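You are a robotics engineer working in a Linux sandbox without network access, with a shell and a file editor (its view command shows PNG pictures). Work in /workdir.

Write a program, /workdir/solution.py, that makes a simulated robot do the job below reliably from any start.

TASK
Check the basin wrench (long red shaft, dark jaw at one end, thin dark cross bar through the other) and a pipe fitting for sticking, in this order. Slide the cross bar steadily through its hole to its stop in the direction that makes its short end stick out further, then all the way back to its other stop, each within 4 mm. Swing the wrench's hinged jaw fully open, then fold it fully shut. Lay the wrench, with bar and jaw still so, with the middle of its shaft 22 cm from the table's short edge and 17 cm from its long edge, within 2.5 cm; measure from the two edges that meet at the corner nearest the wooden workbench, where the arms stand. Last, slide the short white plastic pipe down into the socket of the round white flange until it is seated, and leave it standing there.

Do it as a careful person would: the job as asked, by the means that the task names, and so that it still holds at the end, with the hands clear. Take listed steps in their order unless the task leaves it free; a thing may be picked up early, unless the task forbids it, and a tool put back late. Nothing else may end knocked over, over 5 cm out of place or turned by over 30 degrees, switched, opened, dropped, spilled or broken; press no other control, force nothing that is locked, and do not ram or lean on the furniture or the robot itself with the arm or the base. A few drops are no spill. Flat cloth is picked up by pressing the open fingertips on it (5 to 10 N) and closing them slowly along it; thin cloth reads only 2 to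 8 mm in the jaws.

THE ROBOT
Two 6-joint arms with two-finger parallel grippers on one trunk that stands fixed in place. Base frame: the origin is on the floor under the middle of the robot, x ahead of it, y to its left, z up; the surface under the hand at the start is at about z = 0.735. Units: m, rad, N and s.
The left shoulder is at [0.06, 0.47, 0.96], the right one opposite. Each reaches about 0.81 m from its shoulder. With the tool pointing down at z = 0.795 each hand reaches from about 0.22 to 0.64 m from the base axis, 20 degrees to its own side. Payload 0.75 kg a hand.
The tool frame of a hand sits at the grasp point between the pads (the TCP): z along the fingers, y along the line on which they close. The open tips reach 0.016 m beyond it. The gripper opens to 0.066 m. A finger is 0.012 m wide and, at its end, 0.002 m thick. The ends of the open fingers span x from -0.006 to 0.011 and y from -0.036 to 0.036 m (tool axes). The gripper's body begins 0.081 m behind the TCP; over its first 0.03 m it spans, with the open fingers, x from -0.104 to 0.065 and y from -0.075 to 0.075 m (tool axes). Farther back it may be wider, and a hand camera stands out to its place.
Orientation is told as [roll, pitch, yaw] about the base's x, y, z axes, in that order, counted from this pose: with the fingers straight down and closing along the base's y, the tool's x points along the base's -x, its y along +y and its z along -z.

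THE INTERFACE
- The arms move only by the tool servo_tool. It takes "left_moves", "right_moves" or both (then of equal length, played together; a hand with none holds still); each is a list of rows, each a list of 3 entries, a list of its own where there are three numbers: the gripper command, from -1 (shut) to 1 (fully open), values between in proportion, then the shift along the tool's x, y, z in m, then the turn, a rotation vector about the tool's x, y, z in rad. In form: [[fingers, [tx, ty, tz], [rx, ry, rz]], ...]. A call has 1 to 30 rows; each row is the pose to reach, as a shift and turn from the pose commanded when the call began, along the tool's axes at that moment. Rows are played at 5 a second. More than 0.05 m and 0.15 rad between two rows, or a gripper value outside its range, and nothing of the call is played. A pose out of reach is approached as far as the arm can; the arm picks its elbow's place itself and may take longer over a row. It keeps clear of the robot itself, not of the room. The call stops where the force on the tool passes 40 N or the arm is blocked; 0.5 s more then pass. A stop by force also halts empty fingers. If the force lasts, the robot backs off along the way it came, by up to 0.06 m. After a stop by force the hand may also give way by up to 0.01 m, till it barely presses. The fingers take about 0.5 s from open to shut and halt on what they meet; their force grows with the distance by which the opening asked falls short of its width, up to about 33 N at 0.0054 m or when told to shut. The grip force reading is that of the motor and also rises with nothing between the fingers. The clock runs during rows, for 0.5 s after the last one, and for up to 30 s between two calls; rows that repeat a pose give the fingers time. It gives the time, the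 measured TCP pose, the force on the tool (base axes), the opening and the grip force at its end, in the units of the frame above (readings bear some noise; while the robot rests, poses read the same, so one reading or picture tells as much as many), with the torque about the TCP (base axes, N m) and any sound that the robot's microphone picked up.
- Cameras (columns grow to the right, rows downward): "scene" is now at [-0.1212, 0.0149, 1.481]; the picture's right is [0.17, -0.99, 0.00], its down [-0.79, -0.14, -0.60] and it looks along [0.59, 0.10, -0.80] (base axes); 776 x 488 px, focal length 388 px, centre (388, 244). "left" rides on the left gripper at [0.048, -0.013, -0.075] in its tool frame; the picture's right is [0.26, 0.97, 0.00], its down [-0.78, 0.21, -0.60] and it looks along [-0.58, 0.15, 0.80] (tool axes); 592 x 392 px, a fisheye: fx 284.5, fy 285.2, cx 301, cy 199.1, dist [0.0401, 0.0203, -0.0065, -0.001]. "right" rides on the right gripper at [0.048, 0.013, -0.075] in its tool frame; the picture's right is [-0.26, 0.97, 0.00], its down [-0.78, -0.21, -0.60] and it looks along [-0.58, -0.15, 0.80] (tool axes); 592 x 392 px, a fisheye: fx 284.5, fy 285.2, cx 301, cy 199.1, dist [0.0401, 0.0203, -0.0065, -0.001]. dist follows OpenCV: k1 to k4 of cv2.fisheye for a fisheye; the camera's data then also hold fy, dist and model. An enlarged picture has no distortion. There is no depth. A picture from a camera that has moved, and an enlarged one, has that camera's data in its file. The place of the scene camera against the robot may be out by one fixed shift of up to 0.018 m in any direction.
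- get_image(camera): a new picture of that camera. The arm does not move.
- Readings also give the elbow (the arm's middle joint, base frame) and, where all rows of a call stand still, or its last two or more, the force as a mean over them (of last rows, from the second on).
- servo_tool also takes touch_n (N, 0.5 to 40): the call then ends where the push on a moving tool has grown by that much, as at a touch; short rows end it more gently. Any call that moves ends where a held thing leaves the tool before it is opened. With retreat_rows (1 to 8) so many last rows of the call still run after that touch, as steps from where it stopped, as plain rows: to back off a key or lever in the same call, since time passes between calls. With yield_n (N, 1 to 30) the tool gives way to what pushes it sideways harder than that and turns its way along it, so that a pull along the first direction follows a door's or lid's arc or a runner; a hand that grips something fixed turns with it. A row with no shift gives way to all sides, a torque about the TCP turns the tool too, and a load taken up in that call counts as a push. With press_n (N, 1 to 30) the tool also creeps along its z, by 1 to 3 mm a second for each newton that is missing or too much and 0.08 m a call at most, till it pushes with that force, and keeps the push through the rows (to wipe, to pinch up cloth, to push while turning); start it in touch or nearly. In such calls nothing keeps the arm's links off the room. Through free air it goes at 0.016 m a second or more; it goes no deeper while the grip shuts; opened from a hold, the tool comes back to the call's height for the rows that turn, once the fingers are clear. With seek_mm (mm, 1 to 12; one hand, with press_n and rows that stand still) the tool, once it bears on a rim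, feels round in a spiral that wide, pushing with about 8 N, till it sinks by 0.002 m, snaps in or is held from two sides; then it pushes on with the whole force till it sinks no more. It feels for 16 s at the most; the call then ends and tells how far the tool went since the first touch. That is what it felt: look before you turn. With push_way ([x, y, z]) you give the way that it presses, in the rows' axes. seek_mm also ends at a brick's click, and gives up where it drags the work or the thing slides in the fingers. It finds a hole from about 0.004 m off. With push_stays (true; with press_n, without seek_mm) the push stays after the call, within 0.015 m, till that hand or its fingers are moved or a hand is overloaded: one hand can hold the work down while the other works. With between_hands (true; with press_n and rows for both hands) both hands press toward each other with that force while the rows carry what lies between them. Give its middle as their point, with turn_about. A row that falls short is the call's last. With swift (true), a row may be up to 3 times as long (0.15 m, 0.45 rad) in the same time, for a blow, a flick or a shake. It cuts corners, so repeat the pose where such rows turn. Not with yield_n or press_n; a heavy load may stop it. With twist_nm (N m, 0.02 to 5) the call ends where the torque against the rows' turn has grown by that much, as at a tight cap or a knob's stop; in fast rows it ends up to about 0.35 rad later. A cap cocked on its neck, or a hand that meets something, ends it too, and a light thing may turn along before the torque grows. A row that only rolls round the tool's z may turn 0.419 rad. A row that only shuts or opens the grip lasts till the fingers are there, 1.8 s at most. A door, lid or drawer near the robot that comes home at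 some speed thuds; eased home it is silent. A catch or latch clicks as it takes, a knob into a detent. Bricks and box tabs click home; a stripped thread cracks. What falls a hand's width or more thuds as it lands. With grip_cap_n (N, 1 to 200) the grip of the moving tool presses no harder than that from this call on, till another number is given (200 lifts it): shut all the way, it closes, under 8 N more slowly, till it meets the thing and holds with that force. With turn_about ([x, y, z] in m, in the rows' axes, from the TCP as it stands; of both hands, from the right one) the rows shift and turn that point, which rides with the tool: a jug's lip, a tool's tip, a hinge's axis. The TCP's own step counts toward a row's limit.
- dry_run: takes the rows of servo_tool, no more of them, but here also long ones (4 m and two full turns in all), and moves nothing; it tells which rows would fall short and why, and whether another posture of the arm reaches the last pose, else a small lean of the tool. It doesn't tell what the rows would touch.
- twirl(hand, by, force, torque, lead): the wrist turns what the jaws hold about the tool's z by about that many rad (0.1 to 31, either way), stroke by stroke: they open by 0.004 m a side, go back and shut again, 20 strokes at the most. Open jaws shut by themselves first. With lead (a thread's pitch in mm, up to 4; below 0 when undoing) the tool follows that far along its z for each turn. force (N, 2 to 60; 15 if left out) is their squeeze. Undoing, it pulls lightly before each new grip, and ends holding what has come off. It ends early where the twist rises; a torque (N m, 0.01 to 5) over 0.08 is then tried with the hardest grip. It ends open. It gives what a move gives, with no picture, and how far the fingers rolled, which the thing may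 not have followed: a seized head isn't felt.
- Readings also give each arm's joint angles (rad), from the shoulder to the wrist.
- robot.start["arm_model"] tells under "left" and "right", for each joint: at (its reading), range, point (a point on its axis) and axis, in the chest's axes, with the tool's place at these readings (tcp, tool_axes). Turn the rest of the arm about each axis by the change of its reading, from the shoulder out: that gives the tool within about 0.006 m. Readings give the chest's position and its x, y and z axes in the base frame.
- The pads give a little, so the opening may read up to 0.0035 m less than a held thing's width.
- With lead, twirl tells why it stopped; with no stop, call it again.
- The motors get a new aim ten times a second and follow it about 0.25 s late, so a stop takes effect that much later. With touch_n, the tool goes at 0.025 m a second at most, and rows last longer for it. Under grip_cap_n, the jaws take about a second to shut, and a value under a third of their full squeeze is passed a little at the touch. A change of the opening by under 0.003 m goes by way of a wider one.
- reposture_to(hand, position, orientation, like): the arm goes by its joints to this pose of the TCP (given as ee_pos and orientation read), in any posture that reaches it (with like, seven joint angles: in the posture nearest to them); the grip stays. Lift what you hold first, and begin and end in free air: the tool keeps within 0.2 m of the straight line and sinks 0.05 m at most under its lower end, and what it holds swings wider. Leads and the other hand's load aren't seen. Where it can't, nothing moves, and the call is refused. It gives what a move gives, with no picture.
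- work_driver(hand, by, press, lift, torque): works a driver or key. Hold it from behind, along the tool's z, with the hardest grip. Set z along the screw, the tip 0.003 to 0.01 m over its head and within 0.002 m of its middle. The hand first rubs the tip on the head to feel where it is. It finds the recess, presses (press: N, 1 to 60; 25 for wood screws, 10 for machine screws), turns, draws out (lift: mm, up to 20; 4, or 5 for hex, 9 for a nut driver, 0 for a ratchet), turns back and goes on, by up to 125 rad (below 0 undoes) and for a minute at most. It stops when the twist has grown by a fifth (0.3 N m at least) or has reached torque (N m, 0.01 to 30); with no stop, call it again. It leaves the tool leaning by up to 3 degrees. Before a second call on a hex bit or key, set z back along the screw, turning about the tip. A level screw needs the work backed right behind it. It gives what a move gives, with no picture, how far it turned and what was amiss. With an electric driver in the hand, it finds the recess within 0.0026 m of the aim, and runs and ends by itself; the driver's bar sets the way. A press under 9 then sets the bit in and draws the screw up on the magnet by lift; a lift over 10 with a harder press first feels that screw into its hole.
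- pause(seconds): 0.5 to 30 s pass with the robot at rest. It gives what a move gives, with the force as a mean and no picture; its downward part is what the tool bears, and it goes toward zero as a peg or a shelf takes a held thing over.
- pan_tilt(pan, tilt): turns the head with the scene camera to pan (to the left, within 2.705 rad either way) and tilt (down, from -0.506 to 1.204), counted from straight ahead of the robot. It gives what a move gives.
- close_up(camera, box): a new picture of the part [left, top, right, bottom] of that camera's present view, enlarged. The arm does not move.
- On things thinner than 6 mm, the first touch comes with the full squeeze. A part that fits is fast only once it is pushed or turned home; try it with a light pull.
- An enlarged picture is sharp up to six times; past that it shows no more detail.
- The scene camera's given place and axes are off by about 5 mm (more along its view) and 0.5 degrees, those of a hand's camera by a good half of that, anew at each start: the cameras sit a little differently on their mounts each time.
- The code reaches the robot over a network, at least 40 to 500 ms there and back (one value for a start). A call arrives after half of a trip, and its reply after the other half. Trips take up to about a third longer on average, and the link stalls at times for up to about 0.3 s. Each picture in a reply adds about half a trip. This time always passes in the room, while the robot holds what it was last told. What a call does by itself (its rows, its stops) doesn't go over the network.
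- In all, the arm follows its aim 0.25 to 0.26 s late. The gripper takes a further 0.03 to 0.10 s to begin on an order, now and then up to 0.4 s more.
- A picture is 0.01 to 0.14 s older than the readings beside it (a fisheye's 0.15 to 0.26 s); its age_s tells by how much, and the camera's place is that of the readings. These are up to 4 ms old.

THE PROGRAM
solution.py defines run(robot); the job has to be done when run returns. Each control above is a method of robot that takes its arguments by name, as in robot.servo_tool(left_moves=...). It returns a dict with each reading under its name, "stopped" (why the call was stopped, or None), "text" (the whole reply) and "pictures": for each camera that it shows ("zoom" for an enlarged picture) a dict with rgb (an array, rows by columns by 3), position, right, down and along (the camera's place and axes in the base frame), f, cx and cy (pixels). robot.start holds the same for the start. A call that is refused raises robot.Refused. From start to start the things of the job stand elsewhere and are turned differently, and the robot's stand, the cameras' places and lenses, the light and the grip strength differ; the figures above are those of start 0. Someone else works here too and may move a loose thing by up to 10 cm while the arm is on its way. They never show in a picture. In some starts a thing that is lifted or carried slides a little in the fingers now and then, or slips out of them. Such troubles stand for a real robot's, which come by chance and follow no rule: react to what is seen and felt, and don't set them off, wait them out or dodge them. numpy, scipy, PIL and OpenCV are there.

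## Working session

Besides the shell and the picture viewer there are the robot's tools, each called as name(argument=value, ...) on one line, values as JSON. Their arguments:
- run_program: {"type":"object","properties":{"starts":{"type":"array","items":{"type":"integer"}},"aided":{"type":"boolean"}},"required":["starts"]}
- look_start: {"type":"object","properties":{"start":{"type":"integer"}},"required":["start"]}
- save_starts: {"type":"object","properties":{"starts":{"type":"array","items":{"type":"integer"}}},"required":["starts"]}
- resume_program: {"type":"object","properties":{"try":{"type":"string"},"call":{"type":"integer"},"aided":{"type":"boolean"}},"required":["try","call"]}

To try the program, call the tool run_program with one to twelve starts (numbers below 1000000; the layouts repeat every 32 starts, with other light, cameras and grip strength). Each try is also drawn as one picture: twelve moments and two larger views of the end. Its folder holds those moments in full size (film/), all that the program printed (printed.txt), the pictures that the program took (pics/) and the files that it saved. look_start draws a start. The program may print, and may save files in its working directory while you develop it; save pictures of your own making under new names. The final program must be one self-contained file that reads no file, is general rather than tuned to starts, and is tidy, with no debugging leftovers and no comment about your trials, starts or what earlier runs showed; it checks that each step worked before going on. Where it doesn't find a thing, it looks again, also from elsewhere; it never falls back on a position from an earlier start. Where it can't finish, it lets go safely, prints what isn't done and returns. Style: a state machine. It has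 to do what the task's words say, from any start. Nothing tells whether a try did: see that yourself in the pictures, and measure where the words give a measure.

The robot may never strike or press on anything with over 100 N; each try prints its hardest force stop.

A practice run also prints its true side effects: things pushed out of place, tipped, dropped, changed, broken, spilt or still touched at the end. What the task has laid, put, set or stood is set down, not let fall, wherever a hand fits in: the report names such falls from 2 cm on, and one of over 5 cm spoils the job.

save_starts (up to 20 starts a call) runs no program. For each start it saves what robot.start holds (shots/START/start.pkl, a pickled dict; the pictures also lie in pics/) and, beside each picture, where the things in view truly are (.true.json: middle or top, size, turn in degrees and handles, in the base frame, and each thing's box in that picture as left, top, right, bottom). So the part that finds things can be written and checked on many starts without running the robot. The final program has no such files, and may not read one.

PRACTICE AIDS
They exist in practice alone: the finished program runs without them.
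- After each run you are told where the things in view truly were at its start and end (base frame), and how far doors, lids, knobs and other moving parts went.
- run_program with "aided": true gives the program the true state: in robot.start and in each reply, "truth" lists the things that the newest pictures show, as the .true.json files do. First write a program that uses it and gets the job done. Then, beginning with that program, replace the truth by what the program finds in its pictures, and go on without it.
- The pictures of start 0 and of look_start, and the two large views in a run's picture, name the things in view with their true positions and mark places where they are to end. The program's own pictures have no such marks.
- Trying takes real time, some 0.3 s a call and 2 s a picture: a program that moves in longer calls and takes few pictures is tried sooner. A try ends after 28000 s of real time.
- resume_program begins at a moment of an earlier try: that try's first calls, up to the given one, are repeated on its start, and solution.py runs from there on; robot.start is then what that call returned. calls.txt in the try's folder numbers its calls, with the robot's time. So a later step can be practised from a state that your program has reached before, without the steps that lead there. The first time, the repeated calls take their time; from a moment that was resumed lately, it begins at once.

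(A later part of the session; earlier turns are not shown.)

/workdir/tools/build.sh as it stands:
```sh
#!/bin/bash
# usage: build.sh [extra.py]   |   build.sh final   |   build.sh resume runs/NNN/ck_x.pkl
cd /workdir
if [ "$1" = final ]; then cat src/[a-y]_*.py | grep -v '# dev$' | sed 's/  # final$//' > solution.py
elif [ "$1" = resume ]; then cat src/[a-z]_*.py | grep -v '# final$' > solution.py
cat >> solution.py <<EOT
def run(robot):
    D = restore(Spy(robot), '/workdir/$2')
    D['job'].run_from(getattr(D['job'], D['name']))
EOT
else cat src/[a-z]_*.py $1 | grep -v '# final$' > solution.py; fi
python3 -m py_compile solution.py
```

View /workdir/runs/089_start523/film.png

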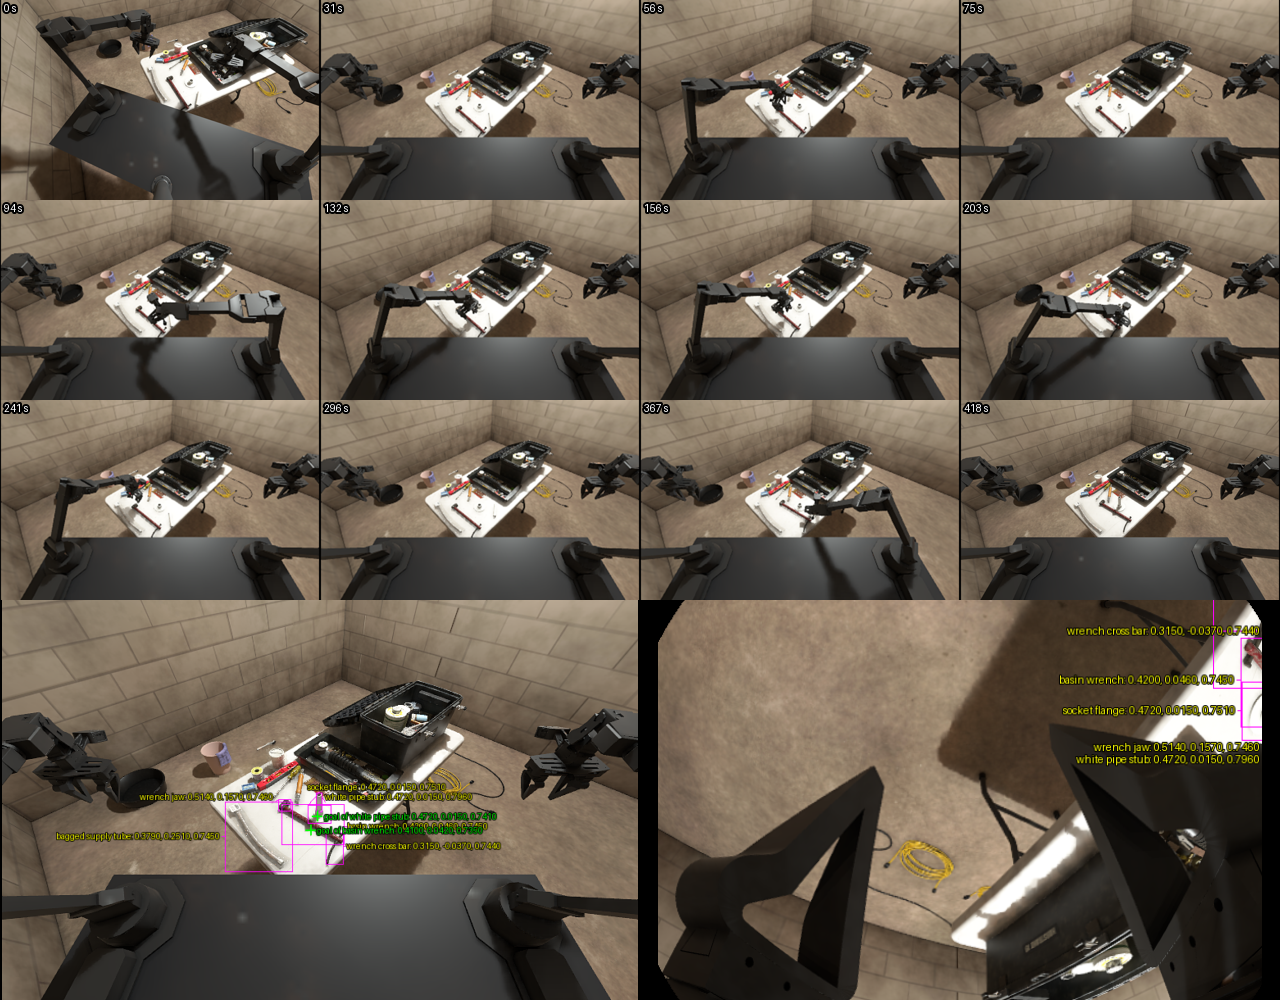

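```bash
cd /workdir && cat src/d_things.py src/z_dev.py
```

```text
# ---------------------------------------------------------------- the things

class Chart:
    """A view as seen from above, to try a thing at all places of a square at once."""

    def __init__(self, view, thing, middle, radius):
        self.view, self.thing, self.middle = view, thing, np.array(middle[:2])
        self.n, self.pad = int(radius / thing.cell), int(thing.size / thing.cell) + 4
        self.layers, self.answers = {}, {}

    def layer(self, level):
        if level not in self.layers:
            rgb, shown = self.view.from_above(self.middle, self.n + self.pad, self.thing.cell, TABLE + 0.008 * level + 0.001)
            features = edge_features(rgb)
            slopes = [cv2.Sobel(features, cv2.CV_32F, dx, 1 - dx) / 8 for dx in (1, 0)]
            self.layers[level] = shown, *slopes, self.thing.paint(cv2.blur(rgb, (3, 3)), self.view.white)
        return self.layers[level]

    def answer(self, level, kind, way):
        """Where there is an edge of this kind that faces this way; with no kind, where the colour suits."""
        if (level, kind, way) not in self.answers:
            shown, gx, gy, value = self.layer(level)
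            if kind is not None:
                gx, gy = gx[..., kind], gy[..., kind]
                slope = gx ** 2 + gy ** 2 + 1e-6
                facing = -(gx * np.cos(way * np.pi / 12) + gy * np.sin(way * np.pi / 12)) / np.sqrt(slope)
                value = (facing if kind == PALE else np.maximum(facing, 0)) ** 10 * slope / (1 + slope)
            self.answers[level, kind, way] = np.dstack([value * shown, shown]).astype(np.float32)
        return self.answers[level, kind, way]

    def tally(self, points, kinds=None, angles=0.0):
        """The mean answer at these points, for each shift of them; it fades where too few of them are in view."""
        size = 2 * self.n + 1
        cells = np.clip(np.round((points[:, :2] - self.middle) / self.thing.cell).astype(int) + self.pad, 0, 2 * self.pad)
        levels = np.round((points[:, 2] - TABLE) / 0.008).astype(int)
        ways = np.round(angles * 12 / np.pi).astype(int) % 24
        total = np.zeros((size, size, 2), np.float32)
        for r, c, *key in np.broadcast(cells[:, 1], cells[:, 0], levels, kinds, ways):
            total += self.answer(*key)[r:r + size, c:c + size]
        return total[..., 0] / np.maximum(total[..., 1], max(0.55 * total[self.n, self.n, 1], 0.2 * len(points)))


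class Thing:
    """A thing that lies flat; x holds its x, y, z and yaw, and whatever else of it can move."""

    cell = 0.002
    reaches = (0.006, 0.003, 0.002, 0.001)
    period = 2 * np.pi
    weight = 0.0

    def __init__(self):
        self.x = np.array(self.rest, float)
        self.placed = False
        self.misses = []

    def poses(self, x):
        return [flat_frame(*x[:4])] * len(self.bodies)

    @property
    def pose(self):
        return flat_frame(*self.x[:4])

    def paint(self, rgb, white):
        """How well colours suit the thing, from 0 to 1."""
        L = np.log(rgb + 6.0) - np.log(white + 6.0)
        return np.clip((L.mean(-1) + 1.5) / 0.5, 0, 1) * np.clip((0.55 - np.ptp(L, axis=-1)) / 0.2, 0, 1)

    def likeness(self, chart, poses):
        """How much each place of a chart looks like the thing, from 0 to 1."""
        view = chart.view
        samples = outline(view, self.bodies, poses)
        samples = samples[::1 + len(samples) // 130]
        points = placed(samples, poses)
        along = view.hit(view.project(placed(samples, poses, 0.001)), points[:, 2]) - points
        edges = chart.tally(points, samples[:, 7].astype(int), np.arctan2(along[:, 0], -along[:, 1]))
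        return edges * chart.tally(apply(poses[0], self.core)) ** 2

    def search(self, view, middle, radius, swing=np.pi, count=4, allowed=None):
        """Rough places within a square where a picture looks like the thing, the best first, each with its likeness."""
        chart = Chart(view, self, middle, radius)
        step = 1.6 * self.cell / self.size
        n = int(min(swing, self.period / 2) / step + 0.5)
        yaws = self.x[3] + np.arange(-n, n + 1) * step
        s = np.arange(-chart.n, chart.n + 1) * self.cell
        places = np.dstack(np.meshgrid(middle[0] + s, middle[1] + s))
        best, turns = np.zeros((2, len(s), len(s)))
        for yaw in yaws:
            score = self.likeness(chart, self.poses(np.r_[middle[:2], self.x[2], yaw, self.x[4:]]))
            turns[score > best] = yaw
            best = np.maximum(best, score)
        if allowed is not None:
            best *= allowed(places, turns)
        found = []
        for _ in range(count):
            r, c = np.unravel_index(best.argmax(), best.shape)
            found.append((best[r, c], np.r_[places[r, c], self.x[2], turns[r, c], self.x[4:]]))
            cv2.circle(best, (int(c), int(r)), 2 if radius < 0.05 else 6, 0, -1)
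        return found

    def fit(self, views, guess, reaches=None):
        return Fit(views, self.bodies, self.poses, guess, self.spread, reaches or self.reaches)

    def merit(self, view, fit):
        return fit.support()

    def clearness(self, view, fit):
        """The weight of a sighting at a new place."""
        return float(self.merit(view, fit) > self.least_support)

    def sightings(self, views, *square, **options):
        """Fits to the views from the places that a search of the first one gives, the best first, each with its score."""
        found = [(likeness, self.fit(views, x)) for likeness, x in self.search(views[0], *square, **options) if likeness > 0.02]
        return sorted(((likeness * self.merit(views[0], fit), fit) for likeness, fit in found), key=first_of, reverse=True)

    def adopt(self, views, fit):
        self.x = fit.x

    def spot(self, views):
        """Its fit to the views near its last place, or None."""
        keep('track', views, name=self.name, x=self.x, radius=0.025)  # dev
        found = self.sightings(views, self.x, 0.025, 0.25) + self.sightings(views, self.x, 0.005, 0.03, count=1)
        fits = [(self.merit(views[0], fit), fit) for score, fit in found if score > 0.45 * self.least_score]
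        merit, fit = max(fits, key=first_of, default=(0, None))
        log('   track', self.name, [(round(float(score), 2), round(float(fit.support()), 2), ((fit.x - self.x)[:4] * 1000).round().tolist()) for score, fit in sorted(found, key=lambda f: -f[1].support())[:1]])  # dev
        return fit if merit > self.least_support else None

    def track(self, views):
        """Corrects its place by the views. Tells whether they show it."""
        fit = self.spot(views)
        if fit is not None:
            self.adopt(views, fit)
        return fit is not None

    def in_depth(self, views, radius):
        """Its place, with the height, as views from several sides have it; None if they don't show it."""
        fits = []
        for height in (0, -0.005, 0.005):
            trial = copy.copy(self)
            trial.x = np.r_[self.x[:2], self.x[2] + height, self.x[3:]]
            fits += [Fit(views, self.bodies, self.poses, fit.x, np.r_[self.spread[:2], 0.005, self.spread[3:]], self.reaches)
                     for _, fit in trial.sightings(views, trial.x, radius, 0.12, count=2)[:1]]
        best = max(fits, key=Fit.support, default=None)
        log('   depth', [(round(float(f.support()), 2), round((f.x[2] - self.x[2]) * 1000, 1)) for f in fits])  # dev
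        return best.x if best and best.support() > self.least_support else None

    def lost_in_glare(self, view):
        points = apply(self.pose, self.core)
        return view.glare(view.project(points[view.shows(points)])).sum() > 0.8 * len(points)

    def missed(self):
        self.misses.append(self.x)
        self.placed = not self.refuted(self.x)

    def refuted(self, x):
        """Whether a hand has twice failed to find it there."""
        return sum(norm(x[:2] - miss[:2]) < 0.02 for miss in self.misses) > 1

    def discs(self, x=None, top=True):
        """The room that it takes, as rows of x, y, the height of its top or bottom, and a radius."""
        poses = self.poses(self.x if x is None else x)
        return np.vstack([np.c_[apply(T, d[:, :3])[:, :2], TABLE + d[:, 2] * top, d[:, 3]] for T, d in zip(poses, self.room)])


def spots(a, b, height, radius, n=1):
    return np.c_[np.linspace(a, b, n), np.full(n, height), np.full(n, radius)]


SLIDE, ANGLE = 4, 5
SHAFT_RADIUS = 0.0088
BAR_TRAVEL = 0.030
BAR_LINE = np.array([[-0.1210, -0.0218], [-0.1231, -0.0064], [-0.1238, 0.0166], [-0.1248, 0.0346],
                     [-0.1277, 0.0546], [-0.1341, 0.0766], [-0.1432, 0.1002]])
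CAP_LENGTH = 0.0047
JAW_TRAVEL = np.radians(60)
JAW_PIVOT = np.array([0.1408, 0.0039, 0.001])


def wrench_bodies():
    line = np.c_[BAR_LINE, np.full(len(BAR_LINE), -0.001)]
    shaft = [(rod([-0.14, 0, -0.001], [0.126, 0, 0.001], SHAFT_RADIUS), RED, 0.003),
             (prism([(0.125, -0.0082), (0.1396, -0.0082), (0.1396, 0.0082), (0.125, 0.0082)], -0.01, 0.012), DARK, 0.0015)]
    bar = [(rod(a, b, 0.0043, 16), DARK, 0.002) for a, b in zip(line, line[1:])]
    bar.append((rod(line[0], line[0] + CAP_LENGTH * unit(line[0] - line[1]), 0.0063, 24), DARK, 0.001))
    back = [(0.0008, 0.0122), (0.0109, 0.0082), (0.0121, -0.0307), (0.0026, -0.0399), (0.0002, -0.029)]
    hook = [(0.0026, -0.0399), (-0.0131, -0.0352), (-0.0142, -0.0196), (0.0002, -0.018)]
    jaw = [(prism(part, -0.0087, 0.0087), DARK, 0.0015) for part in (back, hook)]
    return [shaft, bar, jaw]


class Wrench(Thing):
    """Origin in the shaft's middle, x toward the jaw, y toward the bar's long end; the bar slides and the jaw turns."""

    name = 'basin wrench'
    size = 0.19
    cell = 0.003
    weight = 5.0
    rest = (0, 0, TABLE + 0.009, 0, 0.01, 0)
    spread = (0.01, 0.01, 0, 0.04, 0.01, 0.1)
    bodies = wrench_bodies()
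    head = [bodies[0], [], bodies[2] + [(ring([0.0005, -0.0009, 0.0122], Z, 0.0039, 24), BRIGHT, 0.0007, Z)]]
    core = np.linspace([-0.13, 0, 0], [0.12, 0, 0], 26)
    room = [spots((-0.133, 0), (0.135, 0), 0.02, 0.01, 24),
            np.vstack([spots(a, b, 0.014, 0.006, 3)[:2] for a, b in zip(BAR_LINE, BAR_LINE[1:])] + [spots(BAR_LINE[-1], 0, 0.014, 0.006)]),
            spots((0.002, 0.002), (-0.001, -0.026), 0.02, 0.014, 3)]
    least_score, least_support = 0.26, 0.4
    seen = None

    def merit(self, view, fit):
        """The shaft alone fits anywhere along itself, so the bar or the jaw must fit too."""
        return min(fit.support(), max(fit.support(1), fit.support(2)) - 0.04)

    def refined(self, views, fit):
        """The best fit with the bar and the jaw tried all along their ways. The shadow under the bar's cap passes for the cap,
        so a fit one cap further out wins if it is nearly as good."""
        for body, j, travel, low in ((1, SLIDE, BAR_TRAVEL, -0.25), (2, ANGLE, JAW_TRAVEL, -0.12)):
            if fit.support(body) > 0:
                starts = [np.where(np.arange(6) == j, value, fit.x) for value in np.linspace(0, travel, 5)]
                fit = max([fit] + [self.fit(views, x) for x in starts], key=lambda f: f.support() * (low < f.x[j] / travel < 1.12))
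        further = self.fit(views, fit.x + CAP_LENGTH * (np.arange(6) == SLIDE), (0.0015, 0.001))
        return further if further.support() > fit.support() - 0.045 or fit.x[SLIDE] < -CAP_LENGTH / 2 else fit

    def head_fit(self, views, x):
        """A fit to the head alone, whose bright rivet pins the hinge. In the whole, an error of length passes for a turn of the jaw."""
        starts = [np.r_[apply(flat_frame(*x[:4]), X * along), x[3:5], x[5] + along * swing]
                  for along in np.arange(-2, 3) * 0.002 for swing in (-30, 30)]
        return max((Fit(views, self.head, self.poses, start, (0.004, 0.004, 0, 0.01, 0, 0.1), FINE_REACHES[1:]) for start in starts),
                   key=lambda fit: fit.support(2))

    def adopt(self, views, fit):
        """A part that is not seen well stays as it was."""
        fit = self.refined(views, fit)
        head = self.head_fit(views, fit.x) if fit.support(2) > 0 else fit
        cap = apply(self.poses(fit.x)[1], [*BAR_LINE[0], 0])
        self.seen = {SLIDE: fit.support(1) > 0.5 and fit.doubt[SLIDE] < 0.001 and any(view.shows(cap) for view in views),
                     ANGLE: head.support(2) > 0.55 and head.doubt[ANGLE] < 0.02}
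        log('   parts', [round(float(fit.support(b)), 2) for b in range(3)], (fit.doubt * 1000).round(1), 'slide', round(fit.x[4] * 1000, 1), 'jaw', round(np.degrees(fit.x[5]), 1), round(np.degrees(head.x[5]), 1), round(float(head.support(2)), 2))  # dev
        self.x = np.where([self.seen.get(j, True) for j in range(6)], np.r_[fit.x[:ANGLE], head.x[ANGLE]], self.x)

    def poses(self, x):
        T = flat_frame(*x[:4])
        return [T, T @ frame(p=-Y * x[4]), T @ frame(turn(Z * x[5]), JAW_PIVOT)]

    def paint(self, rgb, white):
        L = np.log(rgb + 6.0) - np.log(white + 6.0)
        return np.clip((L[..., 0] - L[..., 1] - 0.15) / 0.25, 0, 1)


PIPE_LENGTH, PIPE_RADIUS = 0.110, 0.01065
PIPE_RIMS = (PIPE_RADIUS, PALE), (0.0079, DARK)
PIPE_SKIN = np.vstack([ring(X * x * PIPE_LENGTH, X, PIPE_RADIUS, 12) for x in np.linspace(-0.5, 0.5, 9)])


class Pipe(Thing):
    """Origin in its middle, x along it."""

    name = 'white pipe'
    size = 0.09
    period = np.pi
    rest = (0, 0, TABLE + PIPE_RADIUS, 0)
    spread = (0.01, 0.01, 0, 0.08)
    bodies = [[(rod(-X * PIPE_LENGTH / 2, X * PIPE_LENGTH / 2, PIPE_RADIUS), PALE, 0.002)]
              + [(ring(way * PIPE_LENGTH / 2, X, radius), kind, 0.0015, way) for way in (X, -X) for radius, kind in PIPE_RIMS]]
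    core = np.array([(x, y, 0) for x in np.linspace(-0.04, 0.04, 7) for y in (-0.007, 0, 0.007)])
    room = [spots((-0.046, 0), (0.046, 0), 2 * PIPE_RADIUS, 0.012, 9)]
    least_score, least_support = 0.19, 0.62
    halo = np.array([(x, y, 0) for x in np.linspace(-0.05, 0.05, 6) for y in (-0.03, -0.02, 0.02, 0.03)])
    breadth = np.linspace(-0.8, 0.8, 17)
    beyond = np.array([(x, y, 0) for x in (0.068, 0.075, 0.082) for y in (-0.012, -0.006, 0, 0.006, 0.012)])

    def likeness(self, chart, poses):
        """Its shading runs along it, and stops at its ends."""
        grain, *ends = (chart.tally(apply(poses[0], points), PALE, yaw_of(poses[0]) + np.pi / 2)
                        for points in (self.core, self.beyond, -self.beyond))
        return super().likeness(chart, poses) * chart.tally(apply(poses[0], self.halo)) * grain * (1 - 0.8 * ends[0]) * (1 - 0.8 * ends[1])

    def fit(self, views, guess):
        """The best fit from places across it, for its shadow may pass for a part of it, and then along it, for its ends are faint."""
        def best(guess, shifts, reaches):
            starts = [np.r_[apply(flat_frame(*guess), shift), guess[3]] for shift in shifts]
            return max((Thing.fit(self, views, x, reaches) for x in starts), key=lambda fit: self.merit(views[0], fit))

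        across = best(guess, np.outer([0, -0.011, 0.011], Y), self.reaches)
        return best(across.x, np.outer([0, -1, 1, -2, 2, -3, 3, -4, 4], X * 0.003), self.reaches[2:])

    def shading(self, view, fit):
        """The brightness across it, in rows along the part of it that is in view."""
        T = flat_frame(*fit.x)
        across = unit(np.cross(T[:3, 0], view.eye - T[:3, 3])) * PIPE_RADIUS
        points = apply(T, np.outer(np.linspace(-0.045, 0.045, 46), X))[:, None] + np.outer(self.breadth, across)
        uv = view.project(points).astype(np.float32)
        return cv2.remap(view.features[..., BRIGHT], uv[..., 0], uv[..., 1], cv2.INTER_LINEAR)[view.shows(points).all(1)]

    def merit(self, view, fit):
        """Its shading runs smoothly round it, unless a hand's shadow lies on it; another thing within the outline makes a step."""
        if view.joints is not None or fit.support() == 0:
            return fit.support()
        light = self.shading(view, fit)
        if len(light) < 9:
            return 0.0
        roughness = np.median(np.polyfit(self.breadth, light.T, 3, full=True)[1]) / len(self.breadth)
        return fit.support() / (1 + (roughness / 1.8) ** 2)

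    def clearness(self, view, fit):
        """One of its sides may be lost against the table. But it is plain, unlike a braided hose, and bright, unlike a clear bag."""
        light = self.shading(view, fit) if self.merit(view, fit) > 0.5 else []
        if len(light) < 9:
            return 0.0
        speckle = np.median(np.diff(light, axis=0).std(1))
        dimness = np.log(view.white + 6).mean() / BRIGHT_SLOPE - np.median(light.max(1))
        return len(light) / 38 / (1 + (2 * speckle) ** 2) * np.clip(1 - 0.2 * dimness, 0.6, 1)


PLATE_RADIUS, PLATE_TOP = 0.045, 0.006
BOSS_RADIUS, BOSS_TOP, BORE_RADIUS = 0.0164, 0.032, 0.0116


class Flange(Thing):
    """Origin under its middle."""

    name = 'flange'
    size = 0.05
    period = 0.0
    rest = (0, 0, TABLE, 0)
    spread = (0.01, 0.01, 0, 0)
    bodies = [[(ring(Z * PLATE_TOP, Z, PLATE_RADIUS, 48), PALE, 0.003, Z)],
              [(rod(Z * PLATE_TOP, Z * BOSS_TOP, BOSS_RADIUS), PALE, 0.002),
               (ring(Z * BOSS_TOP, Z, BOSS_RADIUS), PALE, 0.002, Z),
               (ring(Z * BOSS_TOP, Z, BORE_RADIUS), PALE, 0.001, Z)]]
    core = ring(Z * PLATE_TOP, Z, 0.036, 16)
    room = [spots((0, 0), 0, PLATE_TOP, PLATE_RADIUS), spots((0, 0), 0, BOSS_TOP, BOSS_RADIUS)]
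    least_score, least_support = 0.3, 0.55


STANDING = Flange.bodies + [[(rod(Z * BOSS_TOP, Z * (PLATE_TOP + PIPE_LENGTH), PIPE_RADIUS), PALE, 0.004)]
                            + [(ring(Z * (PLATE_TOP + PIPE_LENGTH), Z, radius), kind, 0.001, Z) for radius, kind in PIPE_RIMS]]
STANDING_SPREAD = (0.01, 0.01, 0.005, 0.015, 0.015)


def standing_poses(x):
    """The flange at x[:2], and the pipe in it, x[2] above its seat and leaning by x[3:]."""
    T = flat_frame(x[0], x[1], TABLE, 0)
    return [T, T, T @ frame(turn([x[3], x[4], 0]), Z * x[2])]


TABLE_HALF = np.array([0.61, 0.30])
TABLE_CORNERS = np.array([[1, 1], [-1, 1], [-1, -1], [1, -1]])


class Table(Thing):
    """Origin in the middle of its top, x along its long edges."""

    name = 'table'
    size = 0.7
    cell = 0.014
    period = np.pi
    reaches = (0.04, 0.02, 0.01, 0.005)
    rest = (0, 0, TABLE, 0)
    spread = (0.03, 0.03, 0, 0.05)
    bodies = [[(np.vstack([ring([*(c * (TABLE_HALF - 0.055)), z], Z, r) for c in TABLE_CORNERS
                           for z, r in ((0, 0.045), (-0.003, 0.052), (-0.01, 0.055))]), BRIGHT, 0.008)]]
    core = np.array([(x, y, 0) for x in np.linspace(-0.56, 0.56, 9) for y in np.linspace(-0.26, 0.26, 5)])

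    def paint(self, rgb, white):
        """Anything but the brownish floor may be the table or lie on it."""
        L = np.log(rgb + 6.0) - np.log(white + 6.0)
        return 1 - np.clip((L[..., 0] - L[..., 2] - 0.15) / 0.1, 0, 1) * (L.mean(-1) > -1.2)

    def inside(self, points):
        """How far points lie within its edges."""
        local = (np.asarray(points)[..., :2] - self.x[:2]) @ self.pose[:2, :2]
        return (TABLE_HALF - np.abs(local)).min(-1)


import pickle
np.set_printoptions(suppress=True, linewidth=200)
import builtins
def log(*a):
    if OUT: builtins.print(*a, file=OUT[0], flush=True)
    else: builtins.print(*a)
def print(*a, **kw):
    builtins.print(*a, **kw)
    if OUT: log(*a)
OUT = []
def truth(reply, name):
    for t in reply.get('truth', []):
        if t['name'] == name: return t
class Spy:
    def __init__(s, robot): s.r = robot; s.start = robot.start; s.Refused = robot.Refused; s.n = 0; s.last = robot.start; s.f = open('trace.txt', 'w'); OUT[:] = [open('out.txt', 'w')]
    def __getattr__(s, name):
        def call(**kw):
            r = getattr(s.r, name)(**kw); s.n += 1; s.last = r; report(s)
            side = 'left' if 'left_moves' in kw or kw.get('hand') == 'left' else 'right'
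            opts = {k: (np.degrees(v).round().astype(int).tolist() if k == 'like' else v) for k, v in kw.items() if not k.endswith('_moves') and k not in ('position', 'orientation')}
            extra = [l for l in r['text'].split('\n') if not l.startswith(('t:', 'left_', 'right_', 'chest', 'head', 'left joints', 'right joints'))]
            s.f.write(f"{s.n} {name} {opts} t={r.get('t')} " + (f"{side} p={r[side+'_ee_pos']} o={r[side+'_orientation']} F={r[side+'_force']} T={r[side+'_ft_torque']} w={r[side+'_grip_width']} g={r[side+'_grasp_force']} " if 'left_ee_pos' in r else '') + ' | '.join(extra)[:400] + '\n'); s.f.flush()
            return r
        return call
def state(reply):
    w, b, j = (truth(reply, n) for n in ('basin wrench', 'wrench cross bar', 'wrench jaw'))
    return f"W {w and (w['centre'], w['yaw'], w['tilt'])} bar {b and b['now']} jaw {j and j['now']}"

SEEN = {}
KEPT = []
def report(robot):
    for t in robot.last.get('truth', []): SEEN[t['name']] = t
    if not SEEN: return ''
    now = {t['name'] for t in robot.last.get('truth', [])}
    def g(n, f): return (f(SEEN[n]) + ('' if n in now else '?')) if n in SEEN else '-'
    pose = lambda t: '%d,%d,%d y%d t%d' % (*[round(c * 1000) for c in t['centre']], t['yaw'], t['tilt'])
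    return ' | '.join(['W ' + g('basin wrench', pose), g('wrench cross bar', lambda t: str(t['now'])), g('wrench jaw', lambda t: str(t['now'])),
                       'P ' + g('white pipe stub', pose), 'F ' + g('socket flange', pose)])
def meta(view):
    d = {k: v for k, v in view.__dict__.items() if k not in ('rgb', 'features', 'blind')}
    d['blind'] = None if view.blind is None else np.packbits(view.blind)
    d['sum'] = int(view.rgb.astype(np.int64).sum())
    return d
def keep(kind, views, **kw):
    KEPT.append({'kind': kind, 'views': [meta(v) for v in views], 'truth': copy.deepcopy(SEEN), **copy.deepcopy(kw)})
def save_kept():
    pickle.dump(KEPT, open('log.pkl', 'wb'))
import os
class Pk(pickle.Pickler):
    def persistent_id(s, o):
        if isinstance(o, Spy): return 'robot'
        if isinstance(o, type) and globals().get(o.__name__) is o and o.__module__ == Job.__module__: return 'c:' + o.__name__
class Unpk(pickle.Unpickler):
    def persistent_load(s, p): return s.robot if p == 'robot' else globals()[p[2:]]
def checkpoint(job, name, **kw):
    if 'truth' not in job.robot.start or name in ('set_up', 'calibrate', 'recover'): return
    job.bench.whole.features = None
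    with open('ck_%03d_%s.pkl' % (job.robot.n, name), 'wb') as f:
        Pk(f).dump({'job': job, 'name': name, 'n': job.robot.n, 'start': job.robot.start, 'seen': SEEN, **kw})
def restore(robot, path):
    u = Unpk(open(path, 'rb')); u.robot = robot; D = u.load()
    robot.n, robot.start = D['n'], D['start']; SEEN.update(D['seen'])
    def load(p): u = Unpk(open(p, 'rb')); u.robot = robot; return u.load()
    upgrade(D, path, load)
    return D
def upgrade(D, path, load):
    import glob
    b = D['job'].bench
    if not hasattr(b, 'eaves'):
        b.low = b.tall = b.eaves = np.inf
        if b.clutter:
            b.low, b.tall, b.eaves = b.clutter[0][0], b.clutter[1][0], b.clutter[1][0]
            for f in sorted(glob.glob(os.path.dirname(path) + '/ck_*slide_bar_out.pkl'))[:1]: b.eaves = np.minimum(b.eaves, load(f)['job'].bench.clutter[1][0])
    if not hasattr(b, 'told'): b.told = []
```

```bash
cd /workdir && tools/build.sh
```

```text
(no output)
```

run_program(starts=[523], aided=true)

```text
start 523: the program ran to its end; ended at 546 s after 320 calls; force stops 0; side effects: none; picture: runs/090_start523/film.png
truly, at the start (base frame, m): wrench cross bar middle [0.235, 0.009, 0.744], slid to 0.008 (shut 0.0, open 0.03); wrench jaw middle [0.454, 0.176, 0.746], turned to 0.2 degrees (shut 0.0, open 60.0); basin wrench middle [0.346, 0.08, 0.745], turned 46.0 degrees; white pipe stub middle [0.348, -0.066, 0.746], turned -176.0 degrees; socket flange middle [0.47, 0.016, 0.751], turned 144.0 degrees; bagged supply tube middle [0.379, 0.251, 0.745], turned 43.0 degrees; rubber eraser block middle [0.552, -0.177, 0.747], turned 35.0 degrees; square key middle [0.58, -0.175, 0.742], turned -56.0 degrees; rubber stopper middle [0.574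, -0.202, 0.746], turned 45.0 degrees; dark nut middle [0.588, -0.166, 0.741], turned 45.0 degrees; brass slug middle [0.6, -0.157, 0.741], turned 45.0 degrees; carpenter pencil middle [0.604, -0.139, 0.741], turned 27.0 degrees; steel coupler middle [0.604, -0.177, 0.744], turned 45.0 degrees; rubber washer middle [0.623, -0.156, 0.74], turned 45.0 degrees; large socket middle [0.636, -0.143, 0.748], turned 45.0 degrees; large roller wheel middle [0.537, 0.104, 0.747], turned to 0.7 degrees (shut 0.0, open 360.0)
truly, at the end (base frame, m): wrench cross bar middle [0.317, -0.046, 0.744], slid to 0.001 (shut 0.0, open 0.03); wrench jaw middle [0.51, 0.153, 0.746], turned to 3.7 degrees (shut 0.0, open 60.0); basin wrench middle [0.419, 0.04, 0.745], turned 56.0 degrees; folding table top [0.778, -0.141, 0.735], turned -45.0 degrees; white pipe stub middle [0.476, 0.016, 0.796], turned 103.0 degrees; socket flange middle [0.476, 0.016, 0.751], turned 146.0 degrees; bagged supply tube middle [0.379, 0.251, 0.745], turned 43.0 degrees
truly, parts that move: wrench cross bar slides from 0 (shut) to 30 (open) mm: 8 at the start, -0 to 30 on the way, 1 at the end; wrench jaw turns from 0 (shut) to 60 (open) degrees: 0.2 at the start, 0 to 60 on the way, 3.7 at the end; large roller wheel turns from 0 (shut) to 360 (open) degrees: 0.7 at the start, 0.7 to 0.7 on the way, 0.7 at the end; small roller wheel turns from 0 (shut) to 360 (open) degrees: 0.4 at the start, 0.4 to 0.4 on the way, 0.4 at the end; left tool box latch turns from 0 (shut) to 100 (open) degrees: 84 at the start, 84 to 84 on the way, 84 at the end
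The job is done.
```

```bash
cd /workdir && sed -n '/== swing_jaw/,/== seat_pipe/p' runs/090_start523/out.txt | grep -v "   down\|   track" | cut -c1-190
```

```text
== swing_jaw W 371,113,745 y48 t0 | 0.0006 | 0.2 | P 348,-66,746 y-176 t0 | F 470,16,751 y144 t0
plan basin wrench 2 0.0 left [32. 44. 82. -0. 54. -8.]
   parts [0.46, 0.0, 0.77] [ 0.2  0.2  0.   1.8 10.   9.3] slide 6.4 jaw -0.1 -0.8 0.83
   held 0.0264 [ 0.6 -1.3  0.  -5.6 -2.6 -2.4] W 370,112,745 y48 t0 | 0.0006 | 0.0 | P 348,-66,746 y-176 t0 | F 470,16,751 y144 t0
   stroke 0.0266 W 374,109,745 y51 t0 | 0.0006 | 60.0 | P 348,-66,746 y-176 t0 | F 470,16,751 y144 t0
   parts [0.52, 0.0, 0.63] [ 0.5  0.4  0.   4.9 10.  12. ] slide 6.4 jaw 59.1 58.8 0.66
   open True 60.1 W 374,109,745 y51 t0 | 0.0006 | 60.0 | P 348,-66,746 y-176 t0 | F 470,16,751 y144 t0
   stroke 0.0262 W 371,112,745 y48 t0 | 0.0006 | -0.0 | P 348,-66,746 y-176 t0 | F 470,16,751 y144 t0
   parts [0.5, 0.0, 0.74] [ 0.2  0.2  0.   1.7 10.   8.8] slide 6.4 jaw -1.1 -1.3 0.81
== survey W 371,112,745 y48 t0 | 0.0006 | -0.0 | P 348,-66,746 y-176 t0 | F 470,16,751 y144 t0
   parts [0.64, 0.71, 0.91] [ 0.1  0.1  0.   0.9  0.3 11.2] slide 0.5 jaw 0.2 0.4 0.93
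off goal [-43.1  71.8]
== lay_wrench W 371,112,745 y48 t0 | 0.0006 | -0.0 | P 348,-66,746 y-176 t0 | F 470,16,751 y144 t0
berth 2.25 [0. 4.] 54.0
plan white pipe 0 0.04 right [54. 46. 79.  0. 55. 50.]
   held 0.0199 [ 0.9  0.1 -0.   3.4  1.  -5.8] W 371,112,745 y48 t0 | 0.0006 | -0.0 | P 348,-65,746 y-177 t2 | F 470,16,751 y144 t0
   lifted 0.018 [-0.8  2.4  1.3  5.8 -3.6  1.6] W 371,112,745 y48 t0 | 0.0006 | -0.0 | P 347,-63,765 y-176 t2 | F 470,16,751 y144 t0
   carried [-0.9 -0.1 -1.6 -4.1  7.6  1. ] 0.0199 W 371,112,745 y48 t0 | 0.0006 | -0.0 | P 428,-106,762 y172 t1 | F 470,16,751 y144 t0
   set [ 0.7  0.3 -0.2  5.3 -3.1  4.4] W 371,112,745 y48 t0 | 0.0006 | -0.0 | P 429,-105,746 y172 t2 | F 470,16,751 y144 t0
plan basin wrench 0 1.37 left [ 44.  40.  91.  19.  49. -99.]
   parts [0.37, 0.6, 0.0] [  0.3   0.3   0.    2.    0.5 100. ] slide 1.1 jaw 0.4 0.4 0.0
   held 0.0168 [ 0.   0.   0.7  4.4  0.5 -2.9] W 372,111,745 y48 t0 | 0.0012 | 0.0 | P 430,-105,746 y172 t0 | F 470,16,751 y144 t0
   lifted 0.018 [-1.1  1.1  1.2  2.5  0.5 -4.9] W 371,111,762 y48 t7 | 0.0012 | 0.0 | P 430,-105,746 y172 t0 | F 470,16,751 y144 t0
   carried [-1.3 -0.9 -1.4  3.9 -1.4  1.9] 0.0168 W 415,43,759 y55 t5 | 0.0012 | 6.5 | P 430,-105,746 y172 t0 | F 470,16,751 y144 t0
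   set [ 2.2  0.2  1.6 -6.7 -4.4 -4.8] W 419,44,745 y54 t0 | 0.0012 | 6.1 | P 430,-105,746 y172 t0 | F 470,16,751 y144 t0
   parts [0.41, 0.63, 0.0] [  0.2   0.3   0.    2.1   0.5 100. ] slide 1.9 jaw 0.4 0.4 0.0
== survey W 419,44,745 y54 t0 | 0.0012 | 6.0 | P 430,-105,746 y172 t0 | F 474,13,751 y145 t0
   parts [0.66, 0.88, 0.93] [0.1 0.1 0.  0.9 0.3 9.7] slide 1.2 jaw 5.8 5.8 0.94
off goal [4.9 3.8]
== check_wrench W 419,44,745 y54 t0 | 0.0012 | 6.0 | P 430,-105,746 y172 t0 | F 474,13,751 y145 t0
   parts [0.33, 0.0, 0.81] [ 0.2  0.2  0.   1.9 10.  10.7] slide 5.9 jaw 3.5 4.0 0.85
== swing_jaw W 419,44,745 y54 t0 | 0.0012 | 6.0 | P 430,-105,746 y172 t0 | F 474,13,751 y145 t0
room 9.33 2.76 [0.42786668 0.0937934  0.744      1.14032392 0.00115551 0.070248  ]
plan basin wrench 0 2.6 left [ 41.  54.  67.  30.  60. -99.]
   parts [0.44, 0.87, 0.0] [  0.2   0.3   0.    2.    0.5 100. ] slide 2.1 jaw 4.0 4.0 0.0
   parts [0.45, 0.83, 0.0] [  0.2   0.3   0.    2.    0.5 100. ] slide 1.9 jaw 4.0 4.0 0.0
   held 0.0168 [ 2.2 -1.4  1.9 -5.7 -3.6  2.2] W 421,42,745 y54 t0 | 0.0017 | 5.9 | P 430,-105,746 y172 t0 | F 474,13,751 y145 t0
   find flange [(0.28, 0.62, [0.481, 0.003]), (0.0, 0.46, [0.573, -0.029]), (0.0, 0.33, [0.56, -0.045]), (0.0, 0.27, [0.388, -0.105]), (0.0, 0.26, [0.393, 0.084])]
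   carried [ -0.6  -3.1   0.2  -3.8  -0.4 -12. ] 0.0168 W 422,104,745 y65 t0 | 0.0017 | 5.7 | P 430,-105,746 y172 t0 | F 474,13,751 y145 t0
   set [-0.8 -2.3 -0.6 -8.6 -0.8 -7.3] W 422,104,745 y65 t0 | 0.0017 | 5.7 | P 430,-105,746 y172 t0 | F 474,13,751 y145 t0
   parts [0.42, 0.92, 0.0] [  0.2   0.3   0.    2.2   0.5 100. ] slide 2.7 jaw 4.0 4.0 0.0
plan basin wrench 2 0.01 left [29. 46. 79.  0. 55.  9.]
   parts [0.45, 0.0, 0.75] [ 0.2  0.2  0.   1.5 10.   9.4] slide 7.4 jaw 4.0 4.2 0.76
   parts [0.34, 0.0, 0.75] [ 0.2  0.2  0.   1.9 10.   9. ] slide 7.4 jaw 0.6 4.8 0.68
   held 0.0264 [-0.3 -0.6  1.2 -2.3 -1.  -0.9] W 422,104,745 y65 t0 | 0.0017 | 6.3 | P 430,-105,746 y172 t0 | F 474,13,751 y145 t0
   stroke 0.0266 W 426,102,745 y68 t0 | 0.0017 | 60.0 | P 430,-105,746 y172 t0 | F 474,13,751 y145 t0
   parts [0.5, 0.0, 0.56] [ 0.5  0.2  0.   4.5 10.  12.7] slide 7.4 jaw 53.8 57.2 0.63
   open True 59.0 W 426,102,745 y68 t0 | 0.0017 | 60.0 | P 430,-105,746 y172 t0 | F 474,13,751 y145 t0
   stroke 0.0267 W 426,103,745 y67 t0 | 0.0017 | -0.0 | P 430,-105,746 y172 t0 | F 474,13,751 y145 t0
   parts [0.48, 0.0, 0.77] [ 0.2  0.2  0.   1.6 10.   9.4] slide 7.4 jaw -1.9 -1.8 0.78
== survey W 426,103,745 y67 t0 | 0.0017 | -0.0 | P 430,-105,746 y172 t0 | F 474,13,751 y145 t0
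   parts [0.69, 0.84, 0.93] [0.1 0.1 0.  1.  0.3 9.7] slide 1.7 jaw -0.7 -0.3 0.95
off goal [12.2 63. ]
== lay_wrench W 426,103,745 y67 t0 | 0.0017 | -0.0 | P 430,-105,746 y172 t0 | F 474,13,751 y145 t0
berth 0.7 [0. 0.] 56.0
plan basin wrench 0 0.48 left [ 40.  45.  81.  18.  50. -82.]
   parts [0.39, 0.89, 0.0] [  0.2   0.3   0.    1.9   0.4 100. ] slide 1.5 jaw -0.3 -0.3 0.0
   held 0.0166 [-1.1  0.7  0.8  1.2  1.2  0.9] W 425,103,745 y67 t0 | 0.001 | 0.0 | P 430,-105,746 y172 t0 | F 474,13,751 y145 t0
   lifted 0.018 [ 1.4 -1.2  3.1 -1.7 -1.   0.3] W 427,101,763 y68 t7 | 0.001 | 0.0 | P 430,-105,746 y172 t0 | F 474,13,751 y145 t0
   carried [-0.6  1.  -2.9  0.7  0.1  5.3] 0.0166 W 417,42,758 y57 t5 | 0.001 | 22.0 | P 430,-105,746 y172 t0 | F 474,13,751 y145 t0
   set [  1.4  -1.9   1.6 -12.2  -6.    2.9] W 419,40,745 y56 t0 | 0.001 | 3.7 | P 430,-105,746 y172 t0 | F 474,13,751 y145 t0
   parts [0.51, 0.65, 0.0] [  0.2   0.3   0.    1.8   0.5 100. ] slide 0.2 jaw -0.3 -0.3 0.0
== survey W 419,40,745 y56 t0 | 0.001 | 3.7 | P 430,-105,746 y172 t0 | F 474,13,751 y145 t0
   parts [0.66, 0.9, 0.92] [0.1 0.1 0.  0.9 0.3 9.7] slide 0.9 jaw 3.4 3.4 0.93
off goal [ 5.2 -0.5]
== check_wrench W 419,40,745 y56 t0 | 0.001 | 3.7 | P 430,-105,746 y172 t0 | F 474,13,751 y145 t0
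   parts [0.38, 0.0, 0.81] [ 0.2  0.2  0.   1.8 10.  10.6] slide 5.6 jaw 0.9 1.5 0.85
== seat_pipe W 419,40,745 y56 t0 | 0.001 | 3.7 | P 430,-105,746 y172 t0 | F 474,13,751 y145 t0
```

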